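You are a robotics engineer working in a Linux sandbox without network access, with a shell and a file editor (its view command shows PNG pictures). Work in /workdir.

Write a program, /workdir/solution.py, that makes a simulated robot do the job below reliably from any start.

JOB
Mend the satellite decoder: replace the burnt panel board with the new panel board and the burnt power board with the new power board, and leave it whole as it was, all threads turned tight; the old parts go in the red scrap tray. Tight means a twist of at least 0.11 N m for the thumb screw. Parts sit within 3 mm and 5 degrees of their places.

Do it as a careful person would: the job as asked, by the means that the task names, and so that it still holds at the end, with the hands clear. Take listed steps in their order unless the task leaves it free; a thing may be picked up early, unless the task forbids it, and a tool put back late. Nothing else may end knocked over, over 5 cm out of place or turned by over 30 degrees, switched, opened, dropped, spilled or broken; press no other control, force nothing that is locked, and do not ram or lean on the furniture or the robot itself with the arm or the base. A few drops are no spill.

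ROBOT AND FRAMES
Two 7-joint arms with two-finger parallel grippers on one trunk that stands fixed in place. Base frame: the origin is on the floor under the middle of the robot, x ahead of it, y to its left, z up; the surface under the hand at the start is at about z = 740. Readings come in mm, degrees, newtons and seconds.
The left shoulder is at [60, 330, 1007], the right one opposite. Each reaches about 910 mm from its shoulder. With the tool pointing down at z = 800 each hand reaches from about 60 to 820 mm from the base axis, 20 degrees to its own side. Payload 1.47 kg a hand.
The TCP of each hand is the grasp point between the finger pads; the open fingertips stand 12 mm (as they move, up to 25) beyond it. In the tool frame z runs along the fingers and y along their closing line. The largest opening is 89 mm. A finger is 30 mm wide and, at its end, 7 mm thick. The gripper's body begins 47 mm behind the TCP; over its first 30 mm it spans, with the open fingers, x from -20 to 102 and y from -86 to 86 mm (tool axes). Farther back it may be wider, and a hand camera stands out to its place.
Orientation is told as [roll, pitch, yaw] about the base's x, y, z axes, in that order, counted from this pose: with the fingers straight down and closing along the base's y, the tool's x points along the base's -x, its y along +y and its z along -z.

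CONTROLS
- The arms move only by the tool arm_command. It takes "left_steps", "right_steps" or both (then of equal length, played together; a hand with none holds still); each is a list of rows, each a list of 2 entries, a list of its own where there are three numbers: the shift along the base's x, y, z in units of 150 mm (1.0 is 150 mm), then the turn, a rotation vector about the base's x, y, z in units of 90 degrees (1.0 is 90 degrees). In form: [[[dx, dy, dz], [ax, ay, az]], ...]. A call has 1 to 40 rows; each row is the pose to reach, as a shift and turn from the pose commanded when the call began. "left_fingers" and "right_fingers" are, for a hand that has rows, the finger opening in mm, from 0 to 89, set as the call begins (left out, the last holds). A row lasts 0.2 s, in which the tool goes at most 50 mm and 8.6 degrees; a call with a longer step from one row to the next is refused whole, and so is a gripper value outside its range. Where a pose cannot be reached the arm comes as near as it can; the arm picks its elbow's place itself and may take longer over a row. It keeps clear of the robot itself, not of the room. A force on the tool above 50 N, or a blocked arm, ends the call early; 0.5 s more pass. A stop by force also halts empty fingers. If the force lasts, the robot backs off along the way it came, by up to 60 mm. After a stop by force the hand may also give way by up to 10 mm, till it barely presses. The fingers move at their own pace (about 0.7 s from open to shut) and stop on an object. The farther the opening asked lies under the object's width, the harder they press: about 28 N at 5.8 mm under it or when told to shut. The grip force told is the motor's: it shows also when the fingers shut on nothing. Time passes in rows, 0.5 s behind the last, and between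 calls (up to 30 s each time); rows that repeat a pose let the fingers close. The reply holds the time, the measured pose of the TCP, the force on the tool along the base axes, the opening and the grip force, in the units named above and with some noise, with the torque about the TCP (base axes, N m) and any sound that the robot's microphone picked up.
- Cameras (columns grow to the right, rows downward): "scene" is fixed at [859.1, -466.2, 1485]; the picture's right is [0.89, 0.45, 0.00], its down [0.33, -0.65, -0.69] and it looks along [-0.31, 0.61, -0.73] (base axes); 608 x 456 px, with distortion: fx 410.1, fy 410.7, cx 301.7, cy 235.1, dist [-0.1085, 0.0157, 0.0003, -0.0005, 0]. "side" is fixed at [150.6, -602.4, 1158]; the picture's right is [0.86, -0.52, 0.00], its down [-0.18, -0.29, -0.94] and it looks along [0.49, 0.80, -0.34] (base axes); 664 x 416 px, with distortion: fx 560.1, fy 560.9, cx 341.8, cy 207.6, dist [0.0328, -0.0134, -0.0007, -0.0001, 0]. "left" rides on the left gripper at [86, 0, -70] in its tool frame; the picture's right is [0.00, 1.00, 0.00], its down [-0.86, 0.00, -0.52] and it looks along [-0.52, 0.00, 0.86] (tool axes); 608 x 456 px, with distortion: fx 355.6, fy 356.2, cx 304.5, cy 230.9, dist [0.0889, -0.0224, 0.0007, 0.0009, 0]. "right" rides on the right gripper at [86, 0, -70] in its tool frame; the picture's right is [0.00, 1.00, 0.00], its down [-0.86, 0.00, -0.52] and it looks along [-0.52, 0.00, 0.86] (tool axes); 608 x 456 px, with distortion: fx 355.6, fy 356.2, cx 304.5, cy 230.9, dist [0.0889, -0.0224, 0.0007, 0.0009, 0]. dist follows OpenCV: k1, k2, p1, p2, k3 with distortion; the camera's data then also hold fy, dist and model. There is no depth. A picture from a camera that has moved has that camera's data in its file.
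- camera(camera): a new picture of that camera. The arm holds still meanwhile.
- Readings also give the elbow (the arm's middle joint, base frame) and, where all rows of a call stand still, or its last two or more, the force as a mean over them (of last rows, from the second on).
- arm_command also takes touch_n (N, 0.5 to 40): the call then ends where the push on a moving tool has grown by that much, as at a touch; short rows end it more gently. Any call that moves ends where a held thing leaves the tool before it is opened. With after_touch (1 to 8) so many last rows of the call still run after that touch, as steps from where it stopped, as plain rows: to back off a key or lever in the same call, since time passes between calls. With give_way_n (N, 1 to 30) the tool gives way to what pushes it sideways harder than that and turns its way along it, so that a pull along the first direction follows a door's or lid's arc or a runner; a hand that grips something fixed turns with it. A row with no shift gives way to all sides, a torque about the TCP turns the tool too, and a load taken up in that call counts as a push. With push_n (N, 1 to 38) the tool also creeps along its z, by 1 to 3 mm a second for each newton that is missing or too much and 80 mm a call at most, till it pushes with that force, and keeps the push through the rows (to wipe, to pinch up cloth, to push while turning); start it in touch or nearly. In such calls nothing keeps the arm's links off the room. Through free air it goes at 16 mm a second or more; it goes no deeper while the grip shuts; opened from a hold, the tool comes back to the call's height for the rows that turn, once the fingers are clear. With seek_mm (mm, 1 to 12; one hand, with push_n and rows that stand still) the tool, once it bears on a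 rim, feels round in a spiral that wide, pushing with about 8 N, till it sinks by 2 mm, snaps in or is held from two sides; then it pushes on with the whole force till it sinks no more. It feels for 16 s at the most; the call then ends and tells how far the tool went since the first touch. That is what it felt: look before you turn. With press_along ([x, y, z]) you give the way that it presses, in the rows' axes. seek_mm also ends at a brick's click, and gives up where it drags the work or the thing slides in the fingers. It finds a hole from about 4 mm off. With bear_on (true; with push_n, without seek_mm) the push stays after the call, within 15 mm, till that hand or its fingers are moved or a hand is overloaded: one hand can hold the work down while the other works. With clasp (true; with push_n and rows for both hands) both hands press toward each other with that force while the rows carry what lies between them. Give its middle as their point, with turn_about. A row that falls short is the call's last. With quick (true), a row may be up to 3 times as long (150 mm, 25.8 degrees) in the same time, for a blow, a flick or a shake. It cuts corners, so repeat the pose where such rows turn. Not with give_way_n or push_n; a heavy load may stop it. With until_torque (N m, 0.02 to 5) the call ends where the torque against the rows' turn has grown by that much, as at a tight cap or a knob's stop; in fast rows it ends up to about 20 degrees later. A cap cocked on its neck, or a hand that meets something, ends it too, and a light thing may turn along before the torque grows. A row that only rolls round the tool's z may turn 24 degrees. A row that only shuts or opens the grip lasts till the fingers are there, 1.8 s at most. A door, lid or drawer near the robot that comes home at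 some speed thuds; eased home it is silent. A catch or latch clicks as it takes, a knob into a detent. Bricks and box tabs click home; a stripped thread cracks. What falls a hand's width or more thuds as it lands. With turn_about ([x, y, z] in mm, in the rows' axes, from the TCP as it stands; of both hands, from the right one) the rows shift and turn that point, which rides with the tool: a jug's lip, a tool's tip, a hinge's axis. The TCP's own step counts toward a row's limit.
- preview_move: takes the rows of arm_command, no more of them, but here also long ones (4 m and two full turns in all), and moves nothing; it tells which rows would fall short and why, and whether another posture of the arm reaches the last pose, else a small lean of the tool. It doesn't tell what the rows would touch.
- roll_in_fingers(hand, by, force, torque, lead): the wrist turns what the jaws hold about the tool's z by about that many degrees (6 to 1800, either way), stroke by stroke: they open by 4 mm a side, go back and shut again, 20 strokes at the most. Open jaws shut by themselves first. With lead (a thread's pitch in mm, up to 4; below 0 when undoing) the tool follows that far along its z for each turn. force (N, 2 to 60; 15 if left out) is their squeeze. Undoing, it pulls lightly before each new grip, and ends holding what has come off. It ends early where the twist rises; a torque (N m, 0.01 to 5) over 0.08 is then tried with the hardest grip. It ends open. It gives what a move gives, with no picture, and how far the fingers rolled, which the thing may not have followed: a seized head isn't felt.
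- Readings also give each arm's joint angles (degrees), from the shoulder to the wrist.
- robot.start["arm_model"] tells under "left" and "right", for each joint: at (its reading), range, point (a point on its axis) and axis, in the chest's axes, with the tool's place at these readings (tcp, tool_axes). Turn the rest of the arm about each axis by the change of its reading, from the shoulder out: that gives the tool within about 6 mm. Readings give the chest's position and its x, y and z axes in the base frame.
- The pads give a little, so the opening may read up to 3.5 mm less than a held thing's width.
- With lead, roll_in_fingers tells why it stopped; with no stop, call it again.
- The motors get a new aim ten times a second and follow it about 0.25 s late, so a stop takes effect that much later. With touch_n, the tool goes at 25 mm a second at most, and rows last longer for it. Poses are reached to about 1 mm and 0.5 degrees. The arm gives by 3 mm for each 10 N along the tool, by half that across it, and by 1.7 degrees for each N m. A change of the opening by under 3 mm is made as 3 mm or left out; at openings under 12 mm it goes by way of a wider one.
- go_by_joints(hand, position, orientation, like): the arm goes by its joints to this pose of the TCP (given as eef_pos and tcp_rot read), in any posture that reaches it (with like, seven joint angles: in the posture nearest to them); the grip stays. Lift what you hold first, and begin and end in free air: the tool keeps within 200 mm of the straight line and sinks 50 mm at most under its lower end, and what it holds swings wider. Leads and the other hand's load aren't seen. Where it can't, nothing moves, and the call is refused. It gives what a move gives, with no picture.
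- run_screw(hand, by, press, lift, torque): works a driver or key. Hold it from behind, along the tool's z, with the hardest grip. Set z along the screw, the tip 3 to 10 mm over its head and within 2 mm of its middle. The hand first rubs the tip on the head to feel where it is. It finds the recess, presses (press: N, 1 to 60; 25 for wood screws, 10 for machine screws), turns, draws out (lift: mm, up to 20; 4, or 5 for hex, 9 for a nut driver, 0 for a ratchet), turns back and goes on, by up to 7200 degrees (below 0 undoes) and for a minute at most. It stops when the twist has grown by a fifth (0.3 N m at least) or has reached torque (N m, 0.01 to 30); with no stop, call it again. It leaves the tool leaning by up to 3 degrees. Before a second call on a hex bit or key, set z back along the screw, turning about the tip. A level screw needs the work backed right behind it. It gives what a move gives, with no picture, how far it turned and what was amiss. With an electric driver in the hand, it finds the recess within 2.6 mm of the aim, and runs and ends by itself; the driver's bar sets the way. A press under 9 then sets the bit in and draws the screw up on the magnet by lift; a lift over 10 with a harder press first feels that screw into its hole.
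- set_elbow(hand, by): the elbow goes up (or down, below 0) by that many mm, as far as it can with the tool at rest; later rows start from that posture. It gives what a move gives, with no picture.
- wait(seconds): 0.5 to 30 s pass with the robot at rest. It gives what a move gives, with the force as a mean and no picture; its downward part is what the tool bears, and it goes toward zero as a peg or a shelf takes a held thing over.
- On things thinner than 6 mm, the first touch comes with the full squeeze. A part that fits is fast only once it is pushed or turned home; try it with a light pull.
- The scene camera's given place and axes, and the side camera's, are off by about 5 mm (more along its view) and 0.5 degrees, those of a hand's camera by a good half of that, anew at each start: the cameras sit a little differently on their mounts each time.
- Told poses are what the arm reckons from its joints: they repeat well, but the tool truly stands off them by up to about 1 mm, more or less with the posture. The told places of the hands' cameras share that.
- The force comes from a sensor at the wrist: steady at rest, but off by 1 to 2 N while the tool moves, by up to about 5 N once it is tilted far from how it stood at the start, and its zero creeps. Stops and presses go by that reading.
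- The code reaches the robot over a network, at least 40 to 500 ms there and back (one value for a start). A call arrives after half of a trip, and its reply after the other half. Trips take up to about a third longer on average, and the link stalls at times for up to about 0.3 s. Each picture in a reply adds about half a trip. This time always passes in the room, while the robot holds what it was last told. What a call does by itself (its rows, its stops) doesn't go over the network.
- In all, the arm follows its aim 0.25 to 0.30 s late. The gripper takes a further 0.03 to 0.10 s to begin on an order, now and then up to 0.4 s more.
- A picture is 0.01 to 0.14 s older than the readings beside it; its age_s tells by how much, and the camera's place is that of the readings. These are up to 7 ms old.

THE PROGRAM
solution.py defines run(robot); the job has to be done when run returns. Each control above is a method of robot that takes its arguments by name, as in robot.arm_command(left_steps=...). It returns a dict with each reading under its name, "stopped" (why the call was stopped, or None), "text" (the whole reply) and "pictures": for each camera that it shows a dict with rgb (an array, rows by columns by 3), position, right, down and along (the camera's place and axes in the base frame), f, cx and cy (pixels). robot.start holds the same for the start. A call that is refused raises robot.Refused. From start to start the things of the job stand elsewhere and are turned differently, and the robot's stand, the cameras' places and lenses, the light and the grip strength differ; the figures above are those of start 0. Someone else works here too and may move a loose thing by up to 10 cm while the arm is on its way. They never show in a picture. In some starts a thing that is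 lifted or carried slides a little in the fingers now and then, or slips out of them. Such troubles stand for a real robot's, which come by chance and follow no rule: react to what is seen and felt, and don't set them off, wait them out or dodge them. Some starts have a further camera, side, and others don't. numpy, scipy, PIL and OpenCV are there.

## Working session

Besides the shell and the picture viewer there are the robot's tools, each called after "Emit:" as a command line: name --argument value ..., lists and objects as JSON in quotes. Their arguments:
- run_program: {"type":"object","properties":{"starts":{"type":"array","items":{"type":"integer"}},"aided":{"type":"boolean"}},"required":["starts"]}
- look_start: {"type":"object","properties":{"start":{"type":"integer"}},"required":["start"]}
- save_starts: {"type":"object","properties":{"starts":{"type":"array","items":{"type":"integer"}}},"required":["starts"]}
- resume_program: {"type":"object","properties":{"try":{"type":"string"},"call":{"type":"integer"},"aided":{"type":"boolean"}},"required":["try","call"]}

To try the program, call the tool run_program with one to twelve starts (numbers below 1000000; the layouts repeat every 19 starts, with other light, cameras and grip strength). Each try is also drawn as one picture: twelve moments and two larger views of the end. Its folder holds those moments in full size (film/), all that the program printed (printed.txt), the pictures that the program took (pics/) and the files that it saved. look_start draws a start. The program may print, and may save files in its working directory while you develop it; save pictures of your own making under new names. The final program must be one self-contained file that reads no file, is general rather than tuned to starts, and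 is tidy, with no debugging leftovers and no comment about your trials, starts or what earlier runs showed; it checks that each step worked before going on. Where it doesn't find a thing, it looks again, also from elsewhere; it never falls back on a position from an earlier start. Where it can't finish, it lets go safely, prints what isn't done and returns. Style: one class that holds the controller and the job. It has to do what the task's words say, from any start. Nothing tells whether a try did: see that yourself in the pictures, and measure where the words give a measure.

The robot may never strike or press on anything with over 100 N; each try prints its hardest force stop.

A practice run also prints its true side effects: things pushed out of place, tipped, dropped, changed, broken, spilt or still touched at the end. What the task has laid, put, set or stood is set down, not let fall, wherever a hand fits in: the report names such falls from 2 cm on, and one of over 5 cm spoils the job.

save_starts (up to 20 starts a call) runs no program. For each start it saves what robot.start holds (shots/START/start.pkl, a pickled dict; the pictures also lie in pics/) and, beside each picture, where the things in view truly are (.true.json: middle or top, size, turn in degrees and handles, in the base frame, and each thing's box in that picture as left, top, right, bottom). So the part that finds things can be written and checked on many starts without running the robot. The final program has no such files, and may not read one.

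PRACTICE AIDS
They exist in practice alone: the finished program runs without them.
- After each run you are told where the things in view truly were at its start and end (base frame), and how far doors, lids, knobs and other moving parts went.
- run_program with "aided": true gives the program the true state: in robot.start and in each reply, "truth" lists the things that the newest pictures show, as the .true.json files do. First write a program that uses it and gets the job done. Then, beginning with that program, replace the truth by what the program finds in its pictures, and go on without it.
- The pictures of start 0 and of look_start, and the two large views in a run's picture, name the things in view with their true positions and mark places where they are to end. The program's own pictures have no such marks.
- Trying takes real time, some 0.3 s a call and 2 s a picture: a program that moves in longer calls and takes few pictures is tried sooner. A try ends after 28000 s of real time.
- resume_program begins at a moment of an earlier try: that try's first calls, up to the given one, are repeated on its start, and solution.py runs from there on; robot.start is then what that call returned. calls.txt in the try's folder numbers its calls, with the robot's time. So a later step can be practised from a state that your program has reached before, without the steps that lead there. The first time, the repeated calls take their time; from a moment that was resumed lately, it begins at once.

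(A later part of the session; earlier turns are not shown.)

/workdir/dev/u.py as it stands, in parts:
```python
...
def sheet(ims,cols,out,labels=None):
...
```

```bash
cd /workdir && cat src/a_head.py src/c_arm.py
```

```text
"""Mend the satellite decoder: open it, change its two burnt boards and close it again.

Lengths are in mm, angles in degrees, forces in newtons. A pose is a 4 x 4 matrix.
"""
from itertools import islice, product
from types import SimpleNamespace

import cv2
import numpy as np
from scipy import ndimage
from scipy.spatial.transform import Rotation

TABLE = 740.0
TABLE_EDGE = 230  # the table is sure to reach this near to the robot
TIP = 24.3  # how far the shut fingers reach beyond the tool's point
HANDS = ("left", "right")
OTHER = {"left": "right", "right": "left"}
SIDE = {"left": 1, "right": -1}


# ---------------------------------------------------------------- poses

def shift(x=0.0, y=0.0, z=0.0):
    pose = np.eye(4)
    pose[:3, 3] = x, y, z
    return pose


def turn(x=0.0, y=0.0, z=0.0):
    """The turn by a rotation vector."""
    pose = np.eye(4)
    pose[:3, :3] = cv2.Rodrigues(np.radians([x, y, z]).astype(float))[0]
    return pose


def turn_of(pose):
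    return Rotation.from_matrix(pose[:3, :3]).as_rotvec(degrees=True)


def yaw_of(pose):
    return np.degrees(np.arctan2(pose[1, 0], pose[0, 0]))


def wrap(angle):
    return (angle + 180) % 360 - 180


def apply(pose, points):
    return np.asarray(points, float) @ pose[:3, :3].T + pose[:3, 3]


def unit(vectors):
    return vectors / np.linalg.norm(vectors, axis=-1, keepdims=True)


def on_table(x, y, yaw):
    return shift(x, y, TABLE) @ turn(z=yaw)


def axes_of(pose):
    return shift(*-pose[:3, 3]) @ pose


def at_least(height, pose):
    return shift(z=max(height - pose[2, 3], 0)) @ pose


def close(a, b, distance, angle):
    return length(a[:3, 3] - b[:3, 3]) < distance and length(turn_of(inverse(a) @ b)) < angle


def poses_between(start, goal, pace):
    """Poses on a straight line to the goal, turning about the vertical and tilting at even rates."""
    way, change = (goal - start)[:3, 3], axes_of(goal @ inverse(start))
    yaw = wrap(2 * np.degrees(np.arctan2(*Rotation.from_matrix(change[:3, :3]).as_quat()[2:])))
    tilt = turn_of(turn(z=-yaw) @ change)
    count = int(max(length(way) / pace, length([yaw, *tilt]) / 8)) + 1
    return [shift(*start[:3, 3] + k * way) @ turn(z=k * yaw) @ turn(*k * tilt) @ axes_of(start)
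            for k in np.arange(1, count + 1) / count]


def require(condition, complaint):
    if not condition:
        raise RuntimeError(complaint)


inverse = np.linalg.inv
length = np.linalg.norm
DOWN = turn(y=180)


# ---------------------------------------------------------------- the parts

# Colour of each surface, and how sure it is to be brighter (+) or darker (-) than its neighbours.
# "any" hides what is behind it and is not measured itself.
PAINTS = {
    "table": ((196, 172, 120), 0.03),
    "grey": ((86, 88, 90), 0.0),
    "green": ((45, 110, 50), 0.0),
    "yellow": ((170, 140, 45), 0.0),
    "blue": ((45, 70, 140), 0.0),
    "red": ((165, 50, 42), 0.0),
    "brown": ((98, 85, 60), 0.0),
    "white": ((190, 188, 180), 0.3),
    "dark": ((40, 40, 40), -0.5),
    "slot": ((40, 41, 42), -0.5),
    "steel": ((120, 120, 120), 0.0),
    "any": ((90, 90, 90), 0.0),
}
PAINT = {name: index for index, name in enumerate(PAINTS)}


def shape(*boxes):
    """A body made of boxes (paint, x0, x1, y0, y1, z0, z1), with points along its edges."""
    low = np.array([np.minimum(box[1::2], box[2::2]) for box in boxes], float)
    high = np.array([np.maximum(box[1::2], box[2::2]) for box in boxes], float)
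    paint = np.array([PAINT[box[0]] for box in boxes])
    corners = np.array([list(product(*zip(a, b))) for a, b in zip(low, high)])
    rows = []
    for k, axis in product(np.flatnonzero(paint != PAINT["any"]), range(3)):
        size, way = high[k, axis] - low[k, axis], np.eye(3)[axis]
        count = 1 if paint[k] == PAINT["slot"] else int(np.clip(size / 2.5, 3, 2.5 * size ** 0.5))
        for corner in corners[k][corners[k][:, axis] == low[k, axis]]:
            rows += [(*corner + way * size * (n + 1) / (count + 1), *way, size) for n in range(count)]
    rows = np.reshape(rows, (-1, 7))
    return SimpleNamespace(boxes=boxes, low=low, high=high, paint=paint, corners=corners,
                           points=rows[:, :3], ways=rows[:, 3:6], sizes=rows[:, 6])


def both_sides(paint, x0, x1, *rest):
    return (paint, x0, x1, *rest), (paint, -x0, -x1, *rest)


# The decoder's frame: the origin lies on the table under the vent, y points to the screws' side.
SHELL = (("grey", -109.7, 109.7, -71, 69.7, 3, 5),
         *both_sides("grey", 108, 110, -71, 69.7, 3, 24),
         ("grey", -109.7, 109.7, 67.3, 69.8, 3, 44.4),
         ("grey", -113.6, 113.6, -75.3, -70.9, 4, 47),
         ("any", -118, 118, -79, 74, 0, 4.9))
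BASE = shape(*SHELL,
             *both_sides("any", 91, 105, 52, 66, 5, 45),
             *both_sides("grey", 56, 66.5, -51, -41, 5, 29),
             ("green", -3.5, 91.5, -30.5, 54.5, 8.6, 10.1),
             ("white", 28.3, 71.7, 24.3, 49.7, 20.1, 20.2),
             ("white", 27.9, 52.1, -26, -16, 30.7, 30.8))
# Stand-offs and capacitors in the decoder (x, y, top): too small to measure, but they can be in a finger's way.
STUDS = shape(*[("any", x - 3.5, x + 3.5, y - 3.5, y + 3.5, 5, top) for x, y, top in (
    (-86, 0, 21), (-86, 36, 15), (-24, 0, 15), (-24, 36, 21), (16, -13, 18), (48, 0, 18), (68, -8, 16), (81, 19, 18))])
COVER = shape(("grey", -114, 114, -69.7, 73.9, 45, 47),
              *both_sides("grey", 112, 114, -69.7, 73.9, 10, 47),
              ("grey", -50, 50, -20, 20, 47, 59),
              *[("slot", x - 1.15, x + 1.15, -14.15, 14.15, 59, 59.1) for x in range(-42, 43, 6)],
              *both_sides("any", 88, 108, 49, 69, 47, 66))
DECODER = shape(*SHELL, *COVER.boxes)
PANEL = shape(("green", -62.5, 62.5, -0.8, 0.8, -14, 14),
              ("any", -31.5, 5.5, -7.8, -0.8, -8, 8),
              ("any", 9, 52, -7, -0.8, -7.5, 6))
CAPACITORS = ((-26, 9.3), (-19.2, -15.2), (23.5, -3), (22.3, -15.7))
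POWER = shape(("yellow", -35, 35, -22.5, 22.5, 0, 1.6),
              ("dark", -11.7, 11.9, -7.7, 7.7, 1.6, 23.6),
              ("any", -8.5, 8.5, -11.5, 11.5, 4, 21),
              *[("any", x - 4, x + 4, y - 4, y + 4, 1.6, 13.6) for x, y in CAPACITORS])
PLUG = shape(("blue", -12, 12, -30, 6, 18.6, 20.6),
             ("blue", -12, 12, -6, 6, 9, 18.6),
             ("blue", -12, 12, -30, -28, 13, 18.6),
             ("blue", -12, 12, -22, -20, 13, 18.6),
             ("any", -9, 9, -1.5, 1.5, 0, 9))
TRAY = shape(("red", -97, 97, -67, 67, 0, 3),
             *both_sides("red", 97, 99.6, -69.6, 69.6, 0, 27.8),
             *[("red", -99.6, 99.6, 67 * side, 69.6 * side, 0, 27.8) for side in (1, -1)])
TRAY_FLOOR = shape(("red", -88, 88, -58, 58, 0, 4))
TOO_LOW = shape(("any", 0, 1000, -1000, 1000, -50, 2))  # fingertips get no hold this near to the table
# A thumb screw's frame: x runs from the middle of its head to its tip; z is up when it lies on its side.
SCREW = shape(("steel", -6, 6, -8, 8, -8, 8), ("steel", 6, 16, -2, 2, -2, 2))
HOLES = ((-98, 59), (98, 59))
SCREW_TOP, VENT_TOP = 61, 59


def repainted(body, paint, place=(0, 0, 0)):
    """The boxes of a body in one paint, moved to a place."""
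    return [(paint, *np.add(box[1:], np.repeat(place, 2))) for box in body.boxes]


def grip_at(pose, width, opening, shut=0, cost=0, lean=np.eye(4)):
    """A pose of the tool on a part, the part's width there, and how far the fingers open and shut.

    lean: how the tool has to lean so that the part comes to lie flat when it is laid aside.
    """
    return SimpleNamespace(pose=pose, width=width, opening=opening, shut=shut, cost=cost, lean=lean)


def grips_from_above(place, yaw, *fingers):
    return [grip_at(shift(*place) @ turn(z=yaw + half) @ DOWN, *fingers) for half in (0, 180)]


def part(name, body, grips=(), seat=(0, 0, 0), entry=0, rests=(np.eye(4),), marks=(), mark_size=1, route=(),
         level=False):
    """A thing of the job.

    seat: its place in the decoder. entry: how far above that it first can touch.
    rests: the ways it can lie. marks: spots of strong contrast that tell its two ends apart.
    route: places in the decoder's frame by which it is carried, to keep it over the bare table where that can be.
    level: whether it is sure to stand flat on the table.
    """
    return SimpleNamespace(name=name, shape=body, paint=body.boxes[0][0], grips=grips, seat=shift(*seat),
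                           entry=entry, rests=rests, marks=np.reshape(marks, (-1, 3)), mark_size=mark_size,
                           route=route, level=level, pose=None, view=None, inside=False, grip=None, in_hand=None)


def panel_board(name, paint, *route):
    grips = []
    for roll, x in product((0, -25, 25, 180, 155, 205), (0, -40, 40)):
        grips += [grip_at(turn(x=roll) @ shift(x, 0, 33.2) @ turn(z=half) @ DOWN, 2.6, 18 if roll else 13,
                          cost=abs(x) + 60 * bool(roll), lean=turn(x=35)) for half in (0, 180)]
    for face, end in product((0, 180), repeat=2):
        side = turn(z=face) @ turn(y=end)
        grips += [grip_at(side @ shift(x, 19) @ turn(x=90), 28.2, 38, 23, abs(x - 47)) for x in (8, 20, 32, 45, 55)]
        grips += [grip_at(side @ turn(x=roll) @ shift(x, 20.5) @ turn(x=90), 28.2, 33, 23,
                          50 + abs(x - 47) / 3 + 4 * abs(roll)) for x, roll in product(range(-66, 67, 11), (-8, 0, 8))]
    grips.append(grip_at(shift(-13, -25.7) @ turn(y=180) @ turn(x=-90), 14, 22, 8))  # by the display
    pads = ((5.1, -6.2), (55.2, -1.4), (46.5, -1.3), (40, -8), (35.4, 7.3), (35.8, -7.4), (-5.8, -1.5), (-39.5, 3.7))
    marks = [(x, 0.8, z) for x, z in pads] + list(product((-27, -19, -11), [-7.8], (-5.5, 5.5)))
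    return part(name, shape(repainted(PANEL, paint)[0], *PANEL.boxes[1:]), grips,
                (0, -46, 25.8), 18, [turn(x=roll) for roll in (90, -90, 0)], marks, 2, route)


def power_board(name, paint, *route):
    by_the_transformer = grips_from_above((0, 0, 39), 90, 24, 36)
    by_the_ends = [grip_at(turn(z=end) @ turn(y=roll) @ shift(z=13) @ DOWN, 70, 84, 65, 3 * roll, turn(y=50))
                   for end, roll in product((90, -90), range(60, 200, 10))]
    plate, core = repainted(POWER, paint)[0], repainted(POWER, "grey" if paint == "brown" else "dark")[1]
    return part(name, shape(plate, core, *POWER.boxes[2:]), by_the_transformer + by_the_ends, (-55, 18.2, 15.2), 6,
                marks=[(-19.2, -15.2, 4), (-19.2, -15.2, 9), (-26, -7.3, 3)], mark_size=3.5, route=route)


def vented(name, body):
    return part(name, body, grips_from_above((0, 0, 73), 0, 40, 64), (0.3, 0.6, 0), 4,
                marks=[(-94, 55, 50), (94, 55, 50)], mark_size=7, level=body is DECODER)


def link_plug():
    grips = grips_from_above((0, -2, 36), 90, 24, 36)
    for side, roll in product(range(0, 360, 90), (25, 50, 75, 100, 130)):
        width, places = (24, (-12, -26, 0)) if side % 180 else (36, (-12,))
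        tool = turn(z=side) @ turn(y=roll) @ shift(-3, 0, max(21.5, 15 + roll / 15)) @ DOWN
        cost, lean = max(150 + roll, 3.5 * roll), turn(y=min(roll, 65))
        grips += [grip_at(shift(0, y, 16) @ tool, width, width + 9, 0, cost + abs(y + 12), lean) for y in places]
    # Shallow grips for tight corners (place of the fingertips, roll, yaw, width): on its back, on its side, upright.
    pinches = [((0, 0, 4.7), 160, 0, 3), ((0, 0, 7), 180, 0, 3), ((0, 0, 7), 180, 90, 18),
               ((0, -25, 17), 180, 0, 10), ((0, -25, 17), 180, 90, 24),
               ((6, -12, 17), 90, 0, 36), ((5, -31, 16.8), 90, 90, 7.6), ((4, 0, 10.3), 90, 90, 20.6),
               ((11, -12, 17), 10, 0, 36)]
    for ((x, y, z), roll, yaw, width), side, half in product(pinches, (1, -1), (1, -1)):
        tips = shift(side * x, y, z) @ turn(y=side * roll) @ turn(z=yaw + 90 - 90 * half)
        lean, cost = (turn(y=min(roll, 65)), 220 + roll) if side == half and yaw == 0 else (np.eye(4), 550)
        grips += [grip_at(tips @ shift(aside, 0, TIP) @ DOWN, width, width + 8, 0, cost + 2 * abs(aside), lean)
                  for aside in ([0] if roll % 90 else (0, -9, 9))]
    return part("link plug", PLUG, grips, (39.8, -21, 22.5), 8.5, [turn(x=21), turn(y=90)],
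                route=[(160, 25), (45, 25)])


def thumb_screw():
    across = [grip_at(shift(x, 0, 19) @ turn(z=half) @ DOWN, 16, 27, cost=5 * abs(x))
              for x, half in product((0, -10, 10), (0, 180))]
    lengthwise = [grip for y in (-10, 10) for grip in grips_from_above((5, y, 18), 90, 22.5, 32, 0, 100)]
    head_down = [grip_at(turn(x=roll) @ turn(y=90) @ shift(-11, 0, 21) @ DOWN, 16, 27, lean=turn(y=65))
                 for roll in range(0, 360, 30)]
    from_behind = grip_at(shift(-2, 0, -6.5) @ turn(z=180) @ turn(y=65) @ DOWN @ shift(15, 0, -TIP), 16, 27)
    return part("thumb screw", SCREW, [*across, *lengthwise, *head_down, from_behind])


def grips_at(item, pose):
    """The grips of an item that come from above, more or less, when it lies like this."""
    return [grip for grip in item.grips if (pose @ grip.pose)[2, 2] < -0.68]


def corners_of(item, pose):
    return apply(pose, item.shape.corners.reshape(-1, 3))


def middle_of(item, pose):
    corners = corners_of(item, pose)
    return (corners.min(0) + corners.max(0)) / 2


def floating(item, pose, height):
    """The pose, moved up or down till the item's lowest point is that high over the table."""
    return shift(z=TABLE + height - corners_of(item, pose)[:, 2].min()) @ pose


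# ---------------------------------------------------------------- the arms

def arm_of(start, hand):
    told = start["arm_model"][hand]
    chest, tool = shift(*start["chest position"]), shift(*told["tcp"])
    chest[:3, :3] = Rotation.from_matrix(np.transpose(start["chest axes"])).as_matrix()
    tool[:3, :3] = Rotation.from_matrix(np.transpose(told["tool_axes"])).as_matrix()
    return SimpleNamespace(points=apply(chest, told["point"]), axes=unit(apply(axes_of(chest), told["axis"])),
                           angles=np.array(told["at"]), ends=np.array(told["range"]), tool=chest @ tool)


def forward(arm, angles):
    """The tool's pose at these joint angles, and a point and the direction of each joint's axis."""
    pose, points, axes = np.eye(4), [], []
    for point, axis, angle in zip(arm.points, arm.axes, angles - arm.angles):
        points.append(apply(pose, point))
        axes.append(pose[:3, :3] @ axis)
        joint = turn(*axis * angle)
        joint[:3, 3] = point - apply(joint, point)
        pose = pose @ joint
    return pose @ arm.tool, np.array(points), np.array(axes)


def bearing_of(arm, point):
    return np.degrees(np.arctan2(*(point - arm.points[0])[1::-1]))


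def posture(arm, goal):
    """Joint angles, elbow up, that reach a pose of the tool; None where there are none."""
    bearing = bearing_of(arm, goal[:3, 3]) * arm.axes[0, 2]
    for swivel in (0, 25, -25):
        angles = np.array([bearing, 10, swivel, 90, 0, 80, 0], float)
        pose, _, axes = forward(arm, angles)
        angles[6] = turn_of(goal @ inverse(pose)) @ axes[6]
        for _ in range(20):
            pose, points, axes = forward(arm, angles)
            miss = np.r_[(goal - pose)[:3, 3] / 300, np.radians(turn_of(goal @ inverse(pose)))]
            if length(miss) < 1e-3:
                break
            rates = np.c_[np.cross(axes, pose[:3, 3] - points) / 300, axes].T * (1, 1, 0, 1, 1, 1, 1)
            change = np.degrees(np.linalg.solve(rates.T @ rates + 1e-4 * np.eye(7), rates.T @ miss))
            angles = wrap(angles + change * min(1, 25 / np.abs(change).max()))
        else:
            return None
        if leeway(arm, angles) > 3:
            return angles
    return None


def leeway(arm, angles):
    """By how many degrees a posture stays off the joints' ends and off the stretched elbow."""
    return min((angles - arm.ends[:, 0]).min(), (arm.ends[:, 1] - angles).min(), angles[3] - 15)


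def twist(arm, a, b):
    """About how far the tool turns about the vertical on its way from one posture to another."""
    return (b - a) @ forward(arm, (a + b) / 2)[2][:, 2]
```

```bash
cd /workdir && cp solution.py /tmp/final_081.py && printf 'def run(robot):\n    robot.wait(seconds=1)\n' > solution.py
```

```text
(no output)
```

Emit:
resume_program --try "081_start175" --call 310 --aided true

```text
start 175: the program ran to its end; ended at 708 s after 1 calls; force stops 0; side effects: none; picture: runs/082_start175/film.png
truly, at the start (base frame, mm): decoder base middle [546.0, 47.0, 763.0], turned -111.0 degrees; new power board middle [423.0, 366.0, 752.0], turned -24.0 degrees; new panel board middle [647.0, 348.0, 744.0], turned 20.0 degrees; vented cover middle [547.0, 46.0, 774.0], turned -111.0 degrees; thumb screw middle [635.0, 118.0, 789.0], turned -111.0 degrees; thumb screw middle [565.0, -65.0, 789.0], turned -111.0 degrees; red scrap tray top [700.0, -210.0, 744.0], turned -90.0 degrees; scrap tray middle [700.0, -210.0, 754.0], turned -90.0 degrees
truly, at the end (base frame, mm): decoder base middle [452.0, 21.0, 763.0], turned -89.0 degrees; new power board middle [423.0, 366.0, 752.0], turned -24.0 degrees; new panel board middle [401.0, 21.0, 765.0], turned -89.0 degrees; vented cover middle [626.0, 22.0, 764.0], turned -90.0 degrees; link plug middle [418.0, -19.0, 773.0], turned -89.0 degrees; thumb screw middle [682.0, 120.0, 779.0], turned -63.0 degrees; thumb screw middle [683.0, -76.0, 779.0], turned -49.0 degrees; burnt panel board middle [653.0, -190.0, 748.0], turned -89.0 degrees; burnt power board middle [673.0, -174.0, 768.0], turned 47.0 degrees; red scrap tray top [700.0, -210.0, 744.0], turned -90.0 degrees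; scrap tray middle [700.0, -210.0, 754.0], turned -90.0 degrees; decoder leaflet middle [863.0, 143.0, 873.0], turned -95.0 degrees
```

```bash
cd /workdir && python build.py final && cmp solution.py /tmp/final_081.py && awk 'length>120' solution.py | wc -l; wc -l solution.py; grep -n "open(\|truth\|pickle\|imwrite\|print(" solution.py
```

```text
0
1714 solution.py
1695:            print(f"Trying to {name}: {trouble}")
1708:                print("Not done:", "; ".join(name for name, *_ in steps[done:]))
1710:        print("The decoder is mended.")
```

Emit:
run_program --starts '[180,181,182,183,184,185,186,187,188,189,190,191]'

```text
start 180: the program ran to its end; ended at 838 s after 360 calls; force stops 0; side effects: none; picture: runs/083_start180/film.png
truly, at the start (base frame, mm): decoder base middle [515.0, -5.0, 763.0], turned -76.0 degrees; new power board middle [507.0, 449.0, 752.0], turned 38.0 degrees; new panel board middle [444.0, 244.0, 745.0], turned -25.0 degrees; vented cover middle [515.0, -5.0, 774.0], turned -76.0 degrees; thumb screw middle [547.0, 103.0, 789.0], turned -76.0 degrees; thumb screw middle [594.0, -87.0, 789.0], turned -76.0 degrees; red scrap tray top [650.0, -310.0, 744.0], turned -90.0 degrees; scrap tray middle [650.0, -310.0, 754.0], turned -90.0 degrees; decoder leaflet middle [830.0, 42.0, 873.0], turned -90.0 degrees
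truly, at the end (base frame, mm): decoder base middle [514.0, -5.0, 763.0], turned -76.0 degrees; new power board middle [517.0, 52.0, 766.0], turned -75.0 degrees; new panel board middle [464.0, -17.0, 765.0], turned -76.0 degrees; vented cover middle [515.0, -5.0, 774.0], turned -76.0 degrees; thumb screw middle [546.0, 104.0, 789.0], turned -74.0 degrees; thumb screw middle [594.0, -86.0, 789.0], turned -73.0 degrees; burnt panel board middle [607.0, -333.0, 748.0], turned -93.0 degrees; burnt power board middle [649.0, -261.0, 756.0], turned 1.0 degrees; red scrap tray top [650.0, -310.0, 744.0], turned -90.0 degrees; scrap tray middle [650.0, -310.0, 754.0], turned -90.0 degrees
The decoder is mended.

start 181: the program ran to its end; ended at 908 s after 384 calls; force stops 0; side effects: none; picture: runs/083_start181/film.png
truly, at the start (base frame, mm): decoder base middle [604.0, 33.0, 763.0], turned -49.0 degrees; new power board middle [450.0, 481.0, 752.0], turned 42.0 degrees; new panel board middle [419.0, 274.0, 744.0], turned 156.0 degrees; vented cover middle [604.0, 33.0, 774.0], turned -49.0 degrees; thumb screw middle [583.0, 144.0, 789.0], turned -49.0 degrees; thumb screw middle [711.0, -4.0, 789.0], turned -49.0 degrees; red scrap tray top [700.0, -260.0, 744.0], turned -90.0 degrees
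truly, at the end (base frame, mm): decoder base middle [604.0, 32.0, 763.0], turned -49.0 degrees; new power board middle [581.0, 84.0, 766.0], turned -50.0 degrees; new panel board middle [565.0, -2.0, 765.0], turned -49.0 degrees; vented cover middle [604.0, 33.0, 774.0], turned -49.0 degrees; thumb screw middle [584.0, 143.0, 789.0], turned -46.0 degrees; thumb screw middle [711.0, -6.0, 789.0], turned -46.0 degrees; burnt panel board middle [650.0, -240.0, 748.0], turned -92.0 degrees; burnt power board middle [699.0, -279.0, 756.0], turned 89.0 degrees; red scrap tray top [700.0, -260.0, 744.0], turned -90.0 degrees; control board middle [440.0, -645.0, 756.0], turned -90.0 degrees; scrap tray middle [700.0, -260.0, 754.0], turned -90.0 degrees
Trying to fit the new power board: the left hand has no proper hold of the new power board
The decoder is mended.

start 182: the program ran to its end; ended at 1353 s after 583 calls; force stops 0; side effects: none; picture: runs/083_start182/film.png
truly, at the start (base frame, mm): decoder base middle [567.0, 87.0, 763.0], turned -63.0 degrees; new power board middle [471.0, 303.0, 752.0], turned 156.0 degrees; new panel board middle [627.0, 281.0, 744.0], turned 9.0 degrees; vented cover middle [567.0, 87.0, 774.0], turned -63.0 degrees; thumb screw middle [574.0, 200.0, 789.0], turned -63.0 degrees; thumb screw middle [662.0, 26.0, 789.0], turned -63.0 degrees; red scrap tray top [700.0, -210.0, 744.0], turned -90.0 degrees
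truly, at the end (base frame, mm): decoder base middle [567.0, 87.0, 763.0], turned -63.0 degrees; new power board middle [558.0, 143.0, 766.0], turned -63.0 degrees; new panel board middle [521.0, 64.0, 765.0], turned -63.0 degrees; vented cover middle [568.0, 87.0, 774.0], turned -63.0 degrees; thumb screw middle [574.0, 200.0, 789.0], turned 142.0 degrees; thumb screw middle [662.0, 25.0, 789.0], turned -71.0 degrees; burnt panel board middle [650.0, -190.0, 748.0], turned -91.0 degrees; burnt power board middle [700.0, -260.0, 756.0], turned 0.0 degrees; red scrap tray top [700.0, -210.0, 744.0], turned -90.0 degrees; control board middle [440.0, -595.0, 756.0], turned -90.0 degrees
Trying to tighten thumb screw 1: the screw does not go into its hole
Trying to tighten thumb screw 1: the screw's head is not between the fingers
The decoder is mended.

start 183: the program ran to its end; ended at 904 s after 359 calls; force stops 0; side effects: none; picture: runs/083_start183/film.png
truly, at the start (base frame, mm): decoder base middle [656.0, 67.0, 763.0], turned -81.0 degrees; new power board middle [724.0, 311.0, 752.0], turned -109.0 degrees; new panel board middle [630.0, 521.0, 744.0], turned 80.0 degrees; vented cover middle [657.0, 67.0, 774.0], turned -81.0 degrees; thumb screw middle [698.0, 173.0, 789.0], turned -81.0 degrees; thumb screw middle [728.0, -21.0, 789.0], turned -81.0 degrees; red scrap tray top [700.0, -210.0, 744.0], turned -90.0 degrees; scrap tray middle [700.0, -210.0, 754.0], turned -90.0 degrees
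truly, at the end (base frame, mm): decoder base middle [643.0, 59.0, 763.0], turned -81.0 degrees; new power board middle [652.0, 116.0, 766.0], turned -81.0 degrees; new panel board middle [593.0, 51.0, 765.0], turned -81.0 degrees; vented cover middle [645.0, 60.0, 774.0], turned -82.0 degrees; thumb screw middle [685.0, 165.0, 789.0], turned -78.0 degrees; thumb screw middle [715.0, -29.0, 789.0], turned -82.0 degrees; burnt panel board middle [654.0, -191.0, 748.0], turned -95.0 degrees; burnt power board middle [700.0, -260.0, 756.0], turned 0.0 degrees; red scrap tray top [700.0, -210.0, 744.0], turned -90.0 degrees; control board middle [440.0, -595.0, 756.0], turned -90.0 degrees
The decoder is mended.

start 184: the program ran to its end; ended at 1006 s after 399 calls; force stops 0; side effects: none; picture: runs/083_start184/film.png
truly, at the start (base frame, mm): decoder base middle [563.0, 54.0, 763.0], turned -135.0 degrees; new power board middle [641.0, 292.0, 752.0], turned -7.0 degrees; new panel board middle [591.0, 509.0, 744.0], turned -121.0 degrees; vented cover middle [563.0, 54.0, 774.0], turned -135.0 degrees; thumb screw middle [673.0, 84.0, 789.0], turned -135.0 degrees; thumb screw middle [535.0, -56.0, 789.0], turned -135.0 degrees; red scrap tray top [650.0, -210.0, 744.0], turned -90.0 degrees; scrap tray middle [650.0, -210.0, 754.0], turned -90.0 degrees
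truly, at the end (base frame, mm): decoder base middle [562.0, 55.0, 763.0], turned -135.0 degrees; new power board middle [612.0, 82.0, 766.0], turned -135.0 degrees; new panel board middle [526.0, 91.0, 765.0], turned -135.0 degrees; vented cover middle [564.0, 54.0, 774.0], turned -135.0 degrees; thumb screw middle [672.0, 84.0, 789.0], turned -132.0 degrees; thumb screw middle [533.0, -55.0, 789.0], turned -133.0 degrees; burnt panel board middle [632.0, -191.0, 748.0], turned -91.0 degrees; burnt power board middle [681.0, -186.0, 756.0], turned 89.0 degrees; red scrap tray top [650.0, -210.0, 744.0], turned -90.0 degrees; control board middle [390.0, -595.0, 756.0], turned -90.0 degrees; scrap tray middle [650.0, -210.0, 754.0], turned -90.0 degrees; fence unit panel middle [565.0, -650.0, 766.0], turned -90.0 degrees
Trying to put the burnt power board in the tray: stopped in row 3 (right hand): the held thing left the tool; the commanded pose is now the measured one
Trying to put the decoder back where it stood: stopped in row 3 (right hand): the held thing left the tool; the commanded pose is now the measured one
The decoder is mended.

start 185: the program ran to its end; ended at 1044 s after 462 calls; force stops 0; side effects: none; picture: runs/083_start185/film.png
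truly, at the start (base frame, mm): decoder base middle [575.0, 34.0, 763.0], turned -76.0 degrees; new power board middle [506.0, 463.0, 752.0], turned 149.0 degrees; new panel board middle [366.0, 250.0, 744.0], turned 64.0 degrees; vented cover middle [576.0, 34.0, 774.0], turned -76.0 degrees; thumb screw middle [607.0, 143.0, 789.0], turned -76.0 degrees; thumb screw middle [655.0, -47.0, 789.0], turned -76.0 degrees; red scrap tray top [650.0, -260.0, 744.0], turned -90.0 degrees; scrap tray middle [650.0, -260.0, 754.0], turned -90.0 degrees; decoder leaflet middle [818.0, 126.0, 873.0], turned -91.0 degrees
truly, at the end (base frame, mm): decoder base middle [574.0, 34.0, 763.0], turned -76.0 degrees; new power board middle [577.0, 91.0, 766.0], turned -76.0 degrees; new panel board middle [524.0, 21.0, 765.0], turned -76.0 degrees; vented cover middle [575.0, 34.0, 774.0], turned -76.0 degrees; thumb screw middle [606.0, 143.0, 789.0], turned -74.0 degrees; thumb screw middle [653.0, -47.0, 789.0], turned -72.0 degrees; burnt panel board middle [620.0, -283.0, 748.0], turned -90.0 degrees; burnt power board middle [682.0, -282.0, 756.0], turned 90.0 degrees; red scrap tray top [650.0, -260.0, 744.0], turned -90.0 degrees; scrap tray middle [650.0, -260.0, 754.0], turned -90.0 degrees; control board middle [390.0, -645.0, 756.0], turned -90.0 degrees
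Trying to put the burnt panel board in the tray: the right hand has no proper hold of the burnt panel board
Trying to put the burnt panel board in the tray: the right hand has no proper hold of the burnt panel board
Trying to put the burnt panel board in the tray: the right hand has no proper hold of the burnt panel board
Trying to fit the new panel board: the right hand has no proper hold of the new panel board
The decoder is mended.

start 186: the program ran to its end; ended at 857 s after 362 calls; force stops 0; side effects: none; picture: runs/083_start186/film.png
truly, at the start (base frame, mm): decoder base middle [588.0, 8.0, 763.0], turned -85.0 degrees; new power board middle [644.0, 185.0, 752.0], turned 11.0 degrees; new panel board middle [493.0, 323.0, 748.0], turned -170.0 degrees; vented cover middle [589.0, 9.0, 774.0], turned -85.0 degrees; thumb screw middle [638.0, 111.0, 789.0], turned -85.0 degrees; thumb screw middle [654.0, -85.0, 789.0], turned -85.0 degrees; red scrap tray top [650.0, -260.0, 744.0], turned -90.0 degrees; scrap tray middle [650.0, -260.0, 754.0], turned -90.0 degrees
truly, at the end (base frame, mm): decoder base middle [588.0, 9.0, 763.0], turned -85.0 degrees; new power board middle [601.0, 65.0, 766.0], turned -85.0 degrees; new panel board middle [537.0, 5.0, 765.0], turned -85.0 degrees; vented cover middle [590.0, 9.0, 774.0], turned -85.0 degrees; thumb screw middle [637.0, 112.0, 789.0], turned -85.0 degrees; thumb screw middle [654.0, -83.0, 789.0], turned -85.0 degrees; burnt panel board middle [636.0, -282.0, 748.0], turned -91.0 degrees; burnt power board middle [680.0, -281.0, 756.0], turned 90.0 degrees; red scrap tray top [650.0, -260.0, 744.0], turned -90.0 degrees; scrap tray middle [650.0, -260.0,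 754.0], turned -90.0 degrees; control board middle [390.0, -645.0, 756.0], turned -90.0 degrees
The decoder is mended.

start 187: the program ran to its end; ended at 854 s after 360 calls; force stops 0; side effects: none; picture: runs/083_start187/film.png
truly, at the start (base frame, mm): decoder base middle [627.0, 30.0, 763.0], turned -75.0 degrees; new power board middle [650.0, 356.0, 752.0], turned 173.0 degrees; new panel board middle [604.0, 240.0, 744.0], turned 137.0 degrees; vented cover middle [628.0, 30.0, 774.0], turned -75.0 degrees; thumb screw middle [657.0, 139.0, 789.0], turned -75.0 degrees; thumb screw middle [709.0, -50.0, 789.0], turned -75.0 degrees; red scrap tray top [650.0, -260.0, 744.0], turned -90.0 degrees; scrap tray middle [650.0, -260.0, 754.0], turned -90.0 degrees; decoder leaflet middle [855.0, 135.0, 873.0], turned -93.0 degrees
truly, at the end (base frame, mm): decoder base middle [626.0, 29.0, 763.0], turned -75.0 degrees; new power board middle [628.0, 87.0, 766.0], turned -75.0 degrees; new panel board middle [577.0, 16.0, 765.0], turned -75.0 degrees; vented cover middle [627.0, 30.0, 774.0], turned -75.0 degrees; thumb screw middle [656.0, 139.0, 789.0], turned -74.0 degrees; thumb screw middle [708.0, -50.0, 789.0], turned -76.0 degrees; burnt panel board middle [604.0, -240.0, 748.0], turned -94.0 degrees; burnt power board middle [652.0, -313.0, 756.0], turned -1.0 degrees; red scrap tray top [650.0, -260.0, 744.0], turned -90.0 degrees; scrap tray middle [650.0, -260.0, 754.0], turned -90.0 degrees; control board middle [390.0, -645.0, 756.0], turned -90.0 degrees
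The decoder is mended.

start 188: the program ran to its end; ended at 899 s after 389 calls; force stops 0; side effects: none; picture: runs/083_start188/film.png
truly, at the start (base frame, mm): decoder base middle [629.0, -36.0, 763.0], turned -53.0 degrees; new power board middle [715.0, 181.0, 752.0], turned -44.0 degrees; new panel board middle [450.0, 311.0, 744.0], turned -37.0 degrees; vented cover middle [630.0, -36.0, 774.0], turned -53.0 degrees; thumb screw middle [617.0, 77.0, 789.0], turned -53.0 degrees; thumb screw middle [734.0, -81.0, 789.0], turned -53.0 degrees; red scrap tray top [750.0, -310.0, 744.0], turned -90.0 degrees
truly, at the end (base frame, mm): decoder base middle [629.0, -37.0, 763.0], turned -53.0 degrees; new power board middle [610.0, 17.0, 766.0], turned -53.0 degrees; new panel board middle [588.0, -68.0, 765.0], turned -53.0 degrees; vented cover middle [630.0, -37.0, 774.0], turned -53.0 degrees; thumb screw middle [616.0, 76.0, 789.0], turned -52.0 degrees; thumb screw middle [734.0, -81.0, 789.0], turned -43.0 degrees; burnt panel board middle [707.0, -289.0, 748.0], turned -90.0 degrees; burnt power board middle [751.0, -289.0, 756.0], turned -90.0 degrees; red scrap tray top [750.0, -310.0, 744.0], turned -90.0 degrees
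Trying to fit the new panel board: the left hand has no proper hold of the new panel board
The decoder is mended.

start 189: the program ran to its end; ended at 1065 s after 401 calls; force stops 0; side effects: none; picture: runs/083_start189/film.png
truly, at the start (base frame, mm): decoder base middle [581.0, -36.0, 763.0], turned -39.0 degrees; new power board middle [688.0, 138.0, 752.0], turned -179.0 degrees; new panel board middle [500.0, 295.0, 744.0], turned 134.0 degrees; vented cover middle [581.0, -36.0, 774.0], turned -39.0 degrees; thumb screw middle [541.0, 70.0, 789.0], turned -39.0 degrees; thumb screw middle [693.0, -53.0, 789.0], turned -39.0 degrees; red scrap tray top [750.0, -360.0, 744.0], turned -90.0 degrees
truly, at the end (base frame, mm): decoder base middle [582.0, -36.0, 763.0], turned -39.0 degrees; new power board middle [550.0, 11.0, 766.0], turned -39.0 degrees; new panel board middle [550.0, -76.0, 765.0], turned -39.0 degrees; vented cover middle [583.0, -36.0, 774.0], turned -39.0 degrees; thumb screw middle [542.0, 70.0, 789.0], turned 46.0 degrees; thumb screw middle [694.0, -53.0, 789.0], turned -30.0 degrees; burnt panel board middle [709.0, -340.0, 748.0], turned -90.0 degrees; burnt power board middle [751.0, -340.0, 756.0], turned -90.0 degrees; red scrap tray top [750.0, -360.0, 744.0], turned -90.0 degrees
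The decoder is mended.

start 190: the program ran to its end; ended at 874 s after 360 calls; force stops 0; side effects: none; picture: runs/083_start190/film.png
truly, at the start (base frame, mm): decoder base middle [669.0, 196.0, 763.0], turned -86.0 degrees; new power board middle [433.0, 212.0, 752.0], turned 124.0 degrees; new panel board middle [549.0, 445.0, 744.0], turned 152.0 degrees; vented cover middle [670.0, 196.0, 774.0], turned -86.0 degrees; thumb screw middle [721.0, 297.0, 789.0], turned -86.0 degrees; thumb screw middle [733.0, 102.0, 789.0], turned -86.0 degrees; red scrap tray top [653.0, -124.0, 744.0], turned -168.0 degrees; scrap tray middle [653.0, -124.0, 754.0], turned -168.0 degrees
truly, at the end (base frame, mm): decoder base middle [668.0, 196.0, 763.0], turned -86.0 degrees; new power board middle [682.0, 252.0, 766.0], turned -86.0 degrees; new panel board middle [617.0, 193.0, 765.0], turned -86.0 degrees; vented cover middle [670.0, 196.0, 774.0], turned -86.0 degrees; thumb screw middle [720.0, 298.0, 789.0], turned -84.0 degrees; thumb screw middle [732.0, 102.0, 789.0], turned -82.0 degrees; burnt panel board middle [636.0, -145.0, 748.0], turned 11.0 degrees; burnt power board middle [667.0, -93.0, 756.0], turned 12.0 degrees; red scrap tray top [653.0, -124.0, 744.0], turned -168.0 degrees
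The decoder is mended.

start 191: the program ran to its end; ended at 822 s after 357 calls; force stops 0; side effects: none; picture: runs/083_start191/film.png
truly, at the start (base frame, mm): decoder base middle [468.0, 36.0, 763.0], turned -84.0 degrees; new power board middle [624.0, 410.0, 752.0], turned -3.0 degrees; new panel board middle [628.0, 250.0, 744.0], turned -86.0 degrees; vented cover middle [468.0, 36.0, 774.0], turned -84.0 degrees; thumb screw middle [514.0, 139.0, 789.0], turned -84.0 degrees; thumb screw middle [535.0, -55.0, 789.0], turned -84.0 degrees; red scrap tray top [650.0, -260.0, 744.0], turned -90.0 degrees; scrap tray middle [650.0, -260.0, 754.0], turned -90.0 degrees
truly, at the end (base frame, mm): decoder base middle [467.0, 35.0, 763.0], turned -84.0 degrees; new power board middle [478.0, 92.0, 766.0], turned -84.0 degrees; new panel board middle [417.0, 30.0, 765.0], turned -84.0 degrees; vented cover middle [469.0, 36.0, 774.0], turned -84.0 degrees; thumb screw middle [514.0, 139.0, 789.0], turned -83.0 degrees; thumb screw middle [535.0, -56.0, 789.0], turned -79.0 degrees; burnt panel board middle [605.0, -282.0, 749.0], turned -90.0 degrees; burnt power board middle [649.0, -214.0, 760.0], turned 1.0 degrees; red scrap tray top [650.0, -260.0, 744.0], turned -90.0 degrees; scrap tray middle [650.0, -260.0, 754.0], turned -90.0 degrees; control board middle [390.0, -645.0, 756.0], turned -90.0 degrees
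The decoder is mended.
```

```bash
cd /workdir; cp solution.py src_081/solution_083.txt; cat dev/inside.py; python dev/inside.py 083
```

```text
import sys,glob,json,cv2,numpy as np
sys.path.insert(0,'/workdir')
exec(open('/workdir/src/a_head.py').read()+open('/workdir/src/b_vision.py').read())
T=[]
for d in sorted(glob.glob(f'/workdir/runs/{sys.argv[1]}_*')):
    F=sorted(glob.glob(d+'/pics/*_right.png'),key=lambda f:int(f.split('/')[-1].split('_')[0])); g=white_balance(cv2.imread(F[1])[...,::-1]); best=None
    for f in F[::-1]:
        im=cv2.GaussianBlur(cv2.imread(f)[...,::-1]*g,(0,0),1)+2; r,gr,b=np.moveaxis(im,2,0); w,c=np.log(r/gr),np.log(b/gr)
        j=json.load(open(f[:-3]+'json')); blue=ndimage.binary_opening((c>.3)&(w<-.15),iterations=2)
        if blue.sum()<250 or j['position'][2]<1000: continue
        L=ndimage.label(blue)[0]; y,x=map(int,ndimage.center_of_mass(L==np.bincount(L.ravel(),L.ravel()>0).argmax()))
        P=np.pad(cv2.imread(f),((200,200),(200,200),(0,0)))[y+20:y+380,x+20:x+380]; best=cv2.resize(P,(300,300),interpolation=cv2.INTER_AREA); cv2.putText(best,d[-3:]+' '+f.split('/')[-1],(3,14),0,.5,(255,255,255)); break
    T.append(best if best is not None else np.zeros((300,300,3),np.uint8))
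while len(T)%4: T.append(T[0]*0)
cv2.imwrite('/workdir/v/inside.png',np.vstack([np.hstack(T[i:i+4]) for i in range(0,len(T),4)]))
```

View /workdir/v/inside.png

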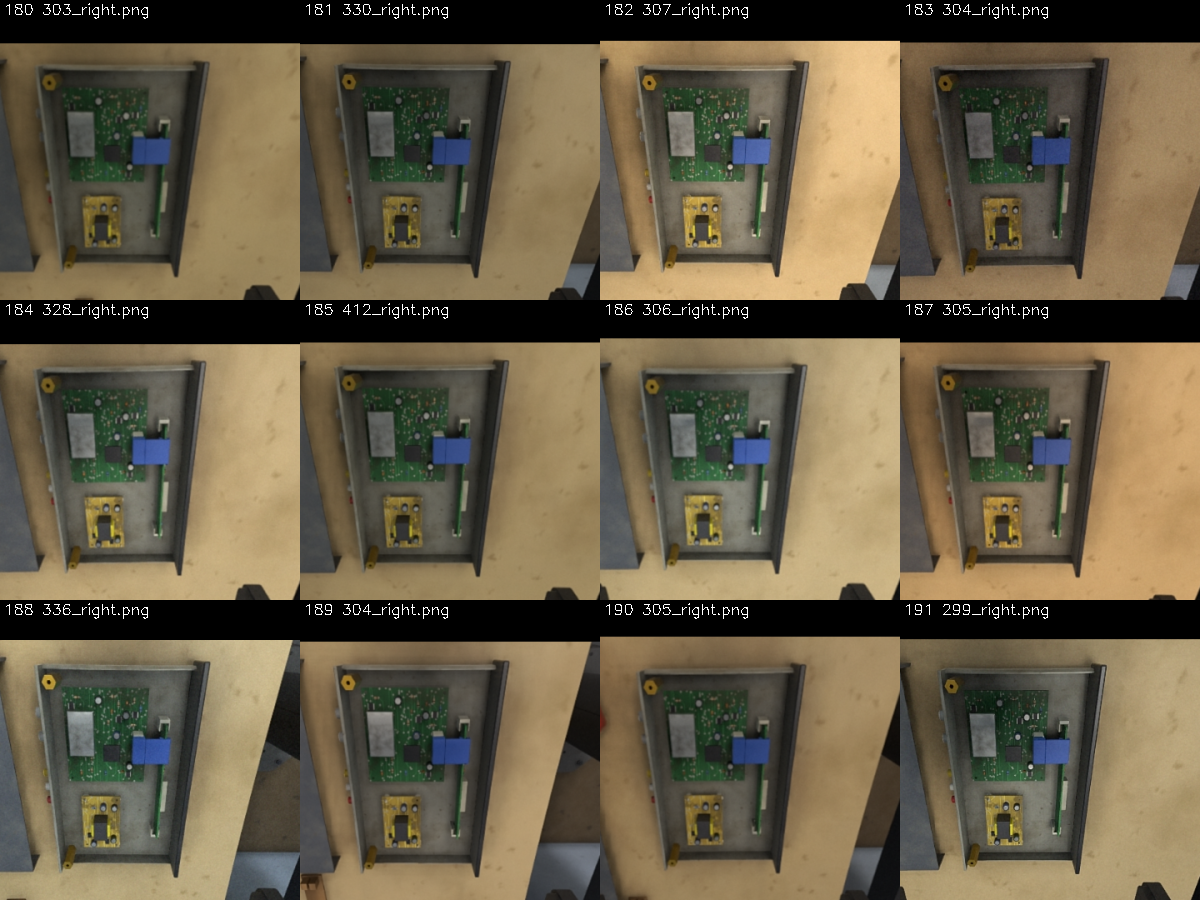

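```bash
cd /workdir && ls runs/083_start182/pics/*.png | sed 's/.*\///' | sort -n | awk -F_ '$1>300' | tr '\n' ' '; echo; ls runs/083_start189/pics/*.png | sed 's/.*\///' | sort -n | awk -F_ '$1>300' | tr '\n' ' '; cat dev/u.py | head -40
```

```text
301_left.png 302_right.png 305_right.png 307_right.png 309_right.png 317_right.png 318_left.png 320_right.png 321_left.png 323_right.png 324_left.png 327_right.png 328_left.png 333_right.png 334_left.png 339_right.png 342_left.png 344_left.png 346_right.png 348_right.png 350_left.png 363_left.png 373_left.png 437_right.png 439_right.png 443_left.png 446_left.png 448_right.png 450_right.png 452_left.png 464_left.png 475_left.png 505_right.png 516_right.png 518_right.png 522_left.png 525_left.png 527_right.png 529_right.png 531_left.png 545_left.png 556_left.png 569_right.png 594_right.png 596_right.png 619_left.png 621_left.png 624_right.png 627_right.png 629_left.png 640_left.png 
301_right.png 304_right.png 306_right.png 313_right.png 314_left.png 316_right.png 317_left.png 319_right.png 320_left.png 324_right.png 325_left.png 329_right.png 330_left.png 334_right.png 337_left.png 339_left.png 342_right.png 344_right.png 346_right.png 348_right.png 351_left.png 364_left.png 374_left.png 384_right.png 407_right.png 409_right.png 433_left.png 435_left.png 438_right.png 440_right.png 442_left.png 454_left.png import cv2,numpy as np,pickle,glob,json,os
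if os.path.exists('/workdir/v/a.png'): os.remove('/workdir/v/a.png')
def load(run,name):
    f=(glob.glob(f'/workdir/runs/{run}/p_{name}.pkl') or glob.glob(f'/workdir/runs/{run}_*/p_{name}.pkl'))[0]
    return pickle.load(open(f,'rb'))
def bgr(p): return np.ascontiguousarray(p['rgb'][:,:,::-1])
def sheet(ims,cols,out,labels=None):
    H=max(i.shape[0] for i in ims); W=max(i.shape[1] for i in ims)
    rows=(len(ims)+cols-1)//cols
    S=np.zeros((rows*H,cols*W,3),np.uint8)
    for k,i in enumerate(ims):
        if i.ndim==2: i=cv2.cvtColor(i,cv2.COLOR_GRAY2BGR)
        i=i.copy()
        if labels: cv2.putText(i,str(labels[k]),(3,14),0,0.5,(0,255,255),1)
        S[k//cols*H:k//cols*H+i.shape[0],k%cols*W:k%cols*W+i.shape[1]]=i
    cv2.imwrite('/workdir/v/'+out+'.png',S)
def proj(p,X):
    X=np.asarray(X,float); d=X-np.array(p['position'])
    z=d@np.array(p['along']); x=d@np.array(p['right'])/z; y=d@np.array(p['down'])/z
    k1,k2,p1,p2,k3=p['dist']; r=np.minimum(x*x+y*y,2.0); g=1+k1*r+k2*r*r+k3*r**3
    return np.stack([p['f']*(x*g+2*p1*x*y+p2*(r+2*x*x))+p['cx'],p['fy']*(y*g+p1*(r+2*y*y)+2*p2*x*y)+p['cy']],-1)
def ray(p,uv):
    K=np.array([[p['f'],0,p['cx']],[0,p['fy'],p['cy']],[0,0,1]])
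    n=cv2.undistortPoints(np.asarray(uv,float).reshape(-1,1,2),K,np.array(p['dist'],float)).reshape(-1,2)
    return n[:,:1]*np.array(p['right'])+n[:,1:]*np.array(p['down'])+np.array(p['along'])
def onz(p,uv,z):
    r=ray(p,uv); o=np.array(p['position']); return o+r*((z-o[2])/r[:,2:])
def ortho(p,c,yaw,w,h,res):
    """plan view; picture right = local x, picture up = local y"""
    a=np.radians(yaw); ex=np.array([np.cos(a),np.sin(a),0]); ey=np.array([-np.sin(a),np.cos(a),0])
    return plane(p,c,ex,ey,w,h,res)
def plane(p,c,ex,ey,w,h,res):
    u,v=np.meshgrid((np.arange(int(w*res))+.5)/res-w/2,h/2-(np.arange(int(h*res))+.5)/res)
    m=proj(p,np.array(c,float)+u[...,None]*ex+v[...,None]*ey).astype(np.float32)
    return cv2.remap(bgr(p),m[...,0],m[...,1],cv2.INTER_CUBIC)
def grid(im,w,h,res,step=10,c0=(0,0)):
    im=im.copy()
    for x in range(-1000,1000,step):
        for y in range(-1000,1000,step):
            u=int((x-c0[0]+w/2)*res); v=int((h/2-y+c0[1])*res)
```

```bash
cd /workdir && cat > /tmp/s.py <<'E'
import sys; sys.path.insert(0,'/workdir/dev')
from u import *
L=[('182',n) for n in '328_left 334_left 350_left 373_left 437_right 452_left 475_left 505_right 516_right 531_left 556_left 569_right'.split()]+[('189',n) for n in '325_left 330_left 351_left 384_right'.split()]
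sheet([cv2.resize(cv2.imread(f'/workdir/runs/083_start{s}/pics/{n}.png'),(400,300),interpolation=cv2.INTER_AREA) for s,n in L],4,'a',[s+' '+n for s,n in L])
E
python /tmp/s.py
```

```text
(no output)
```

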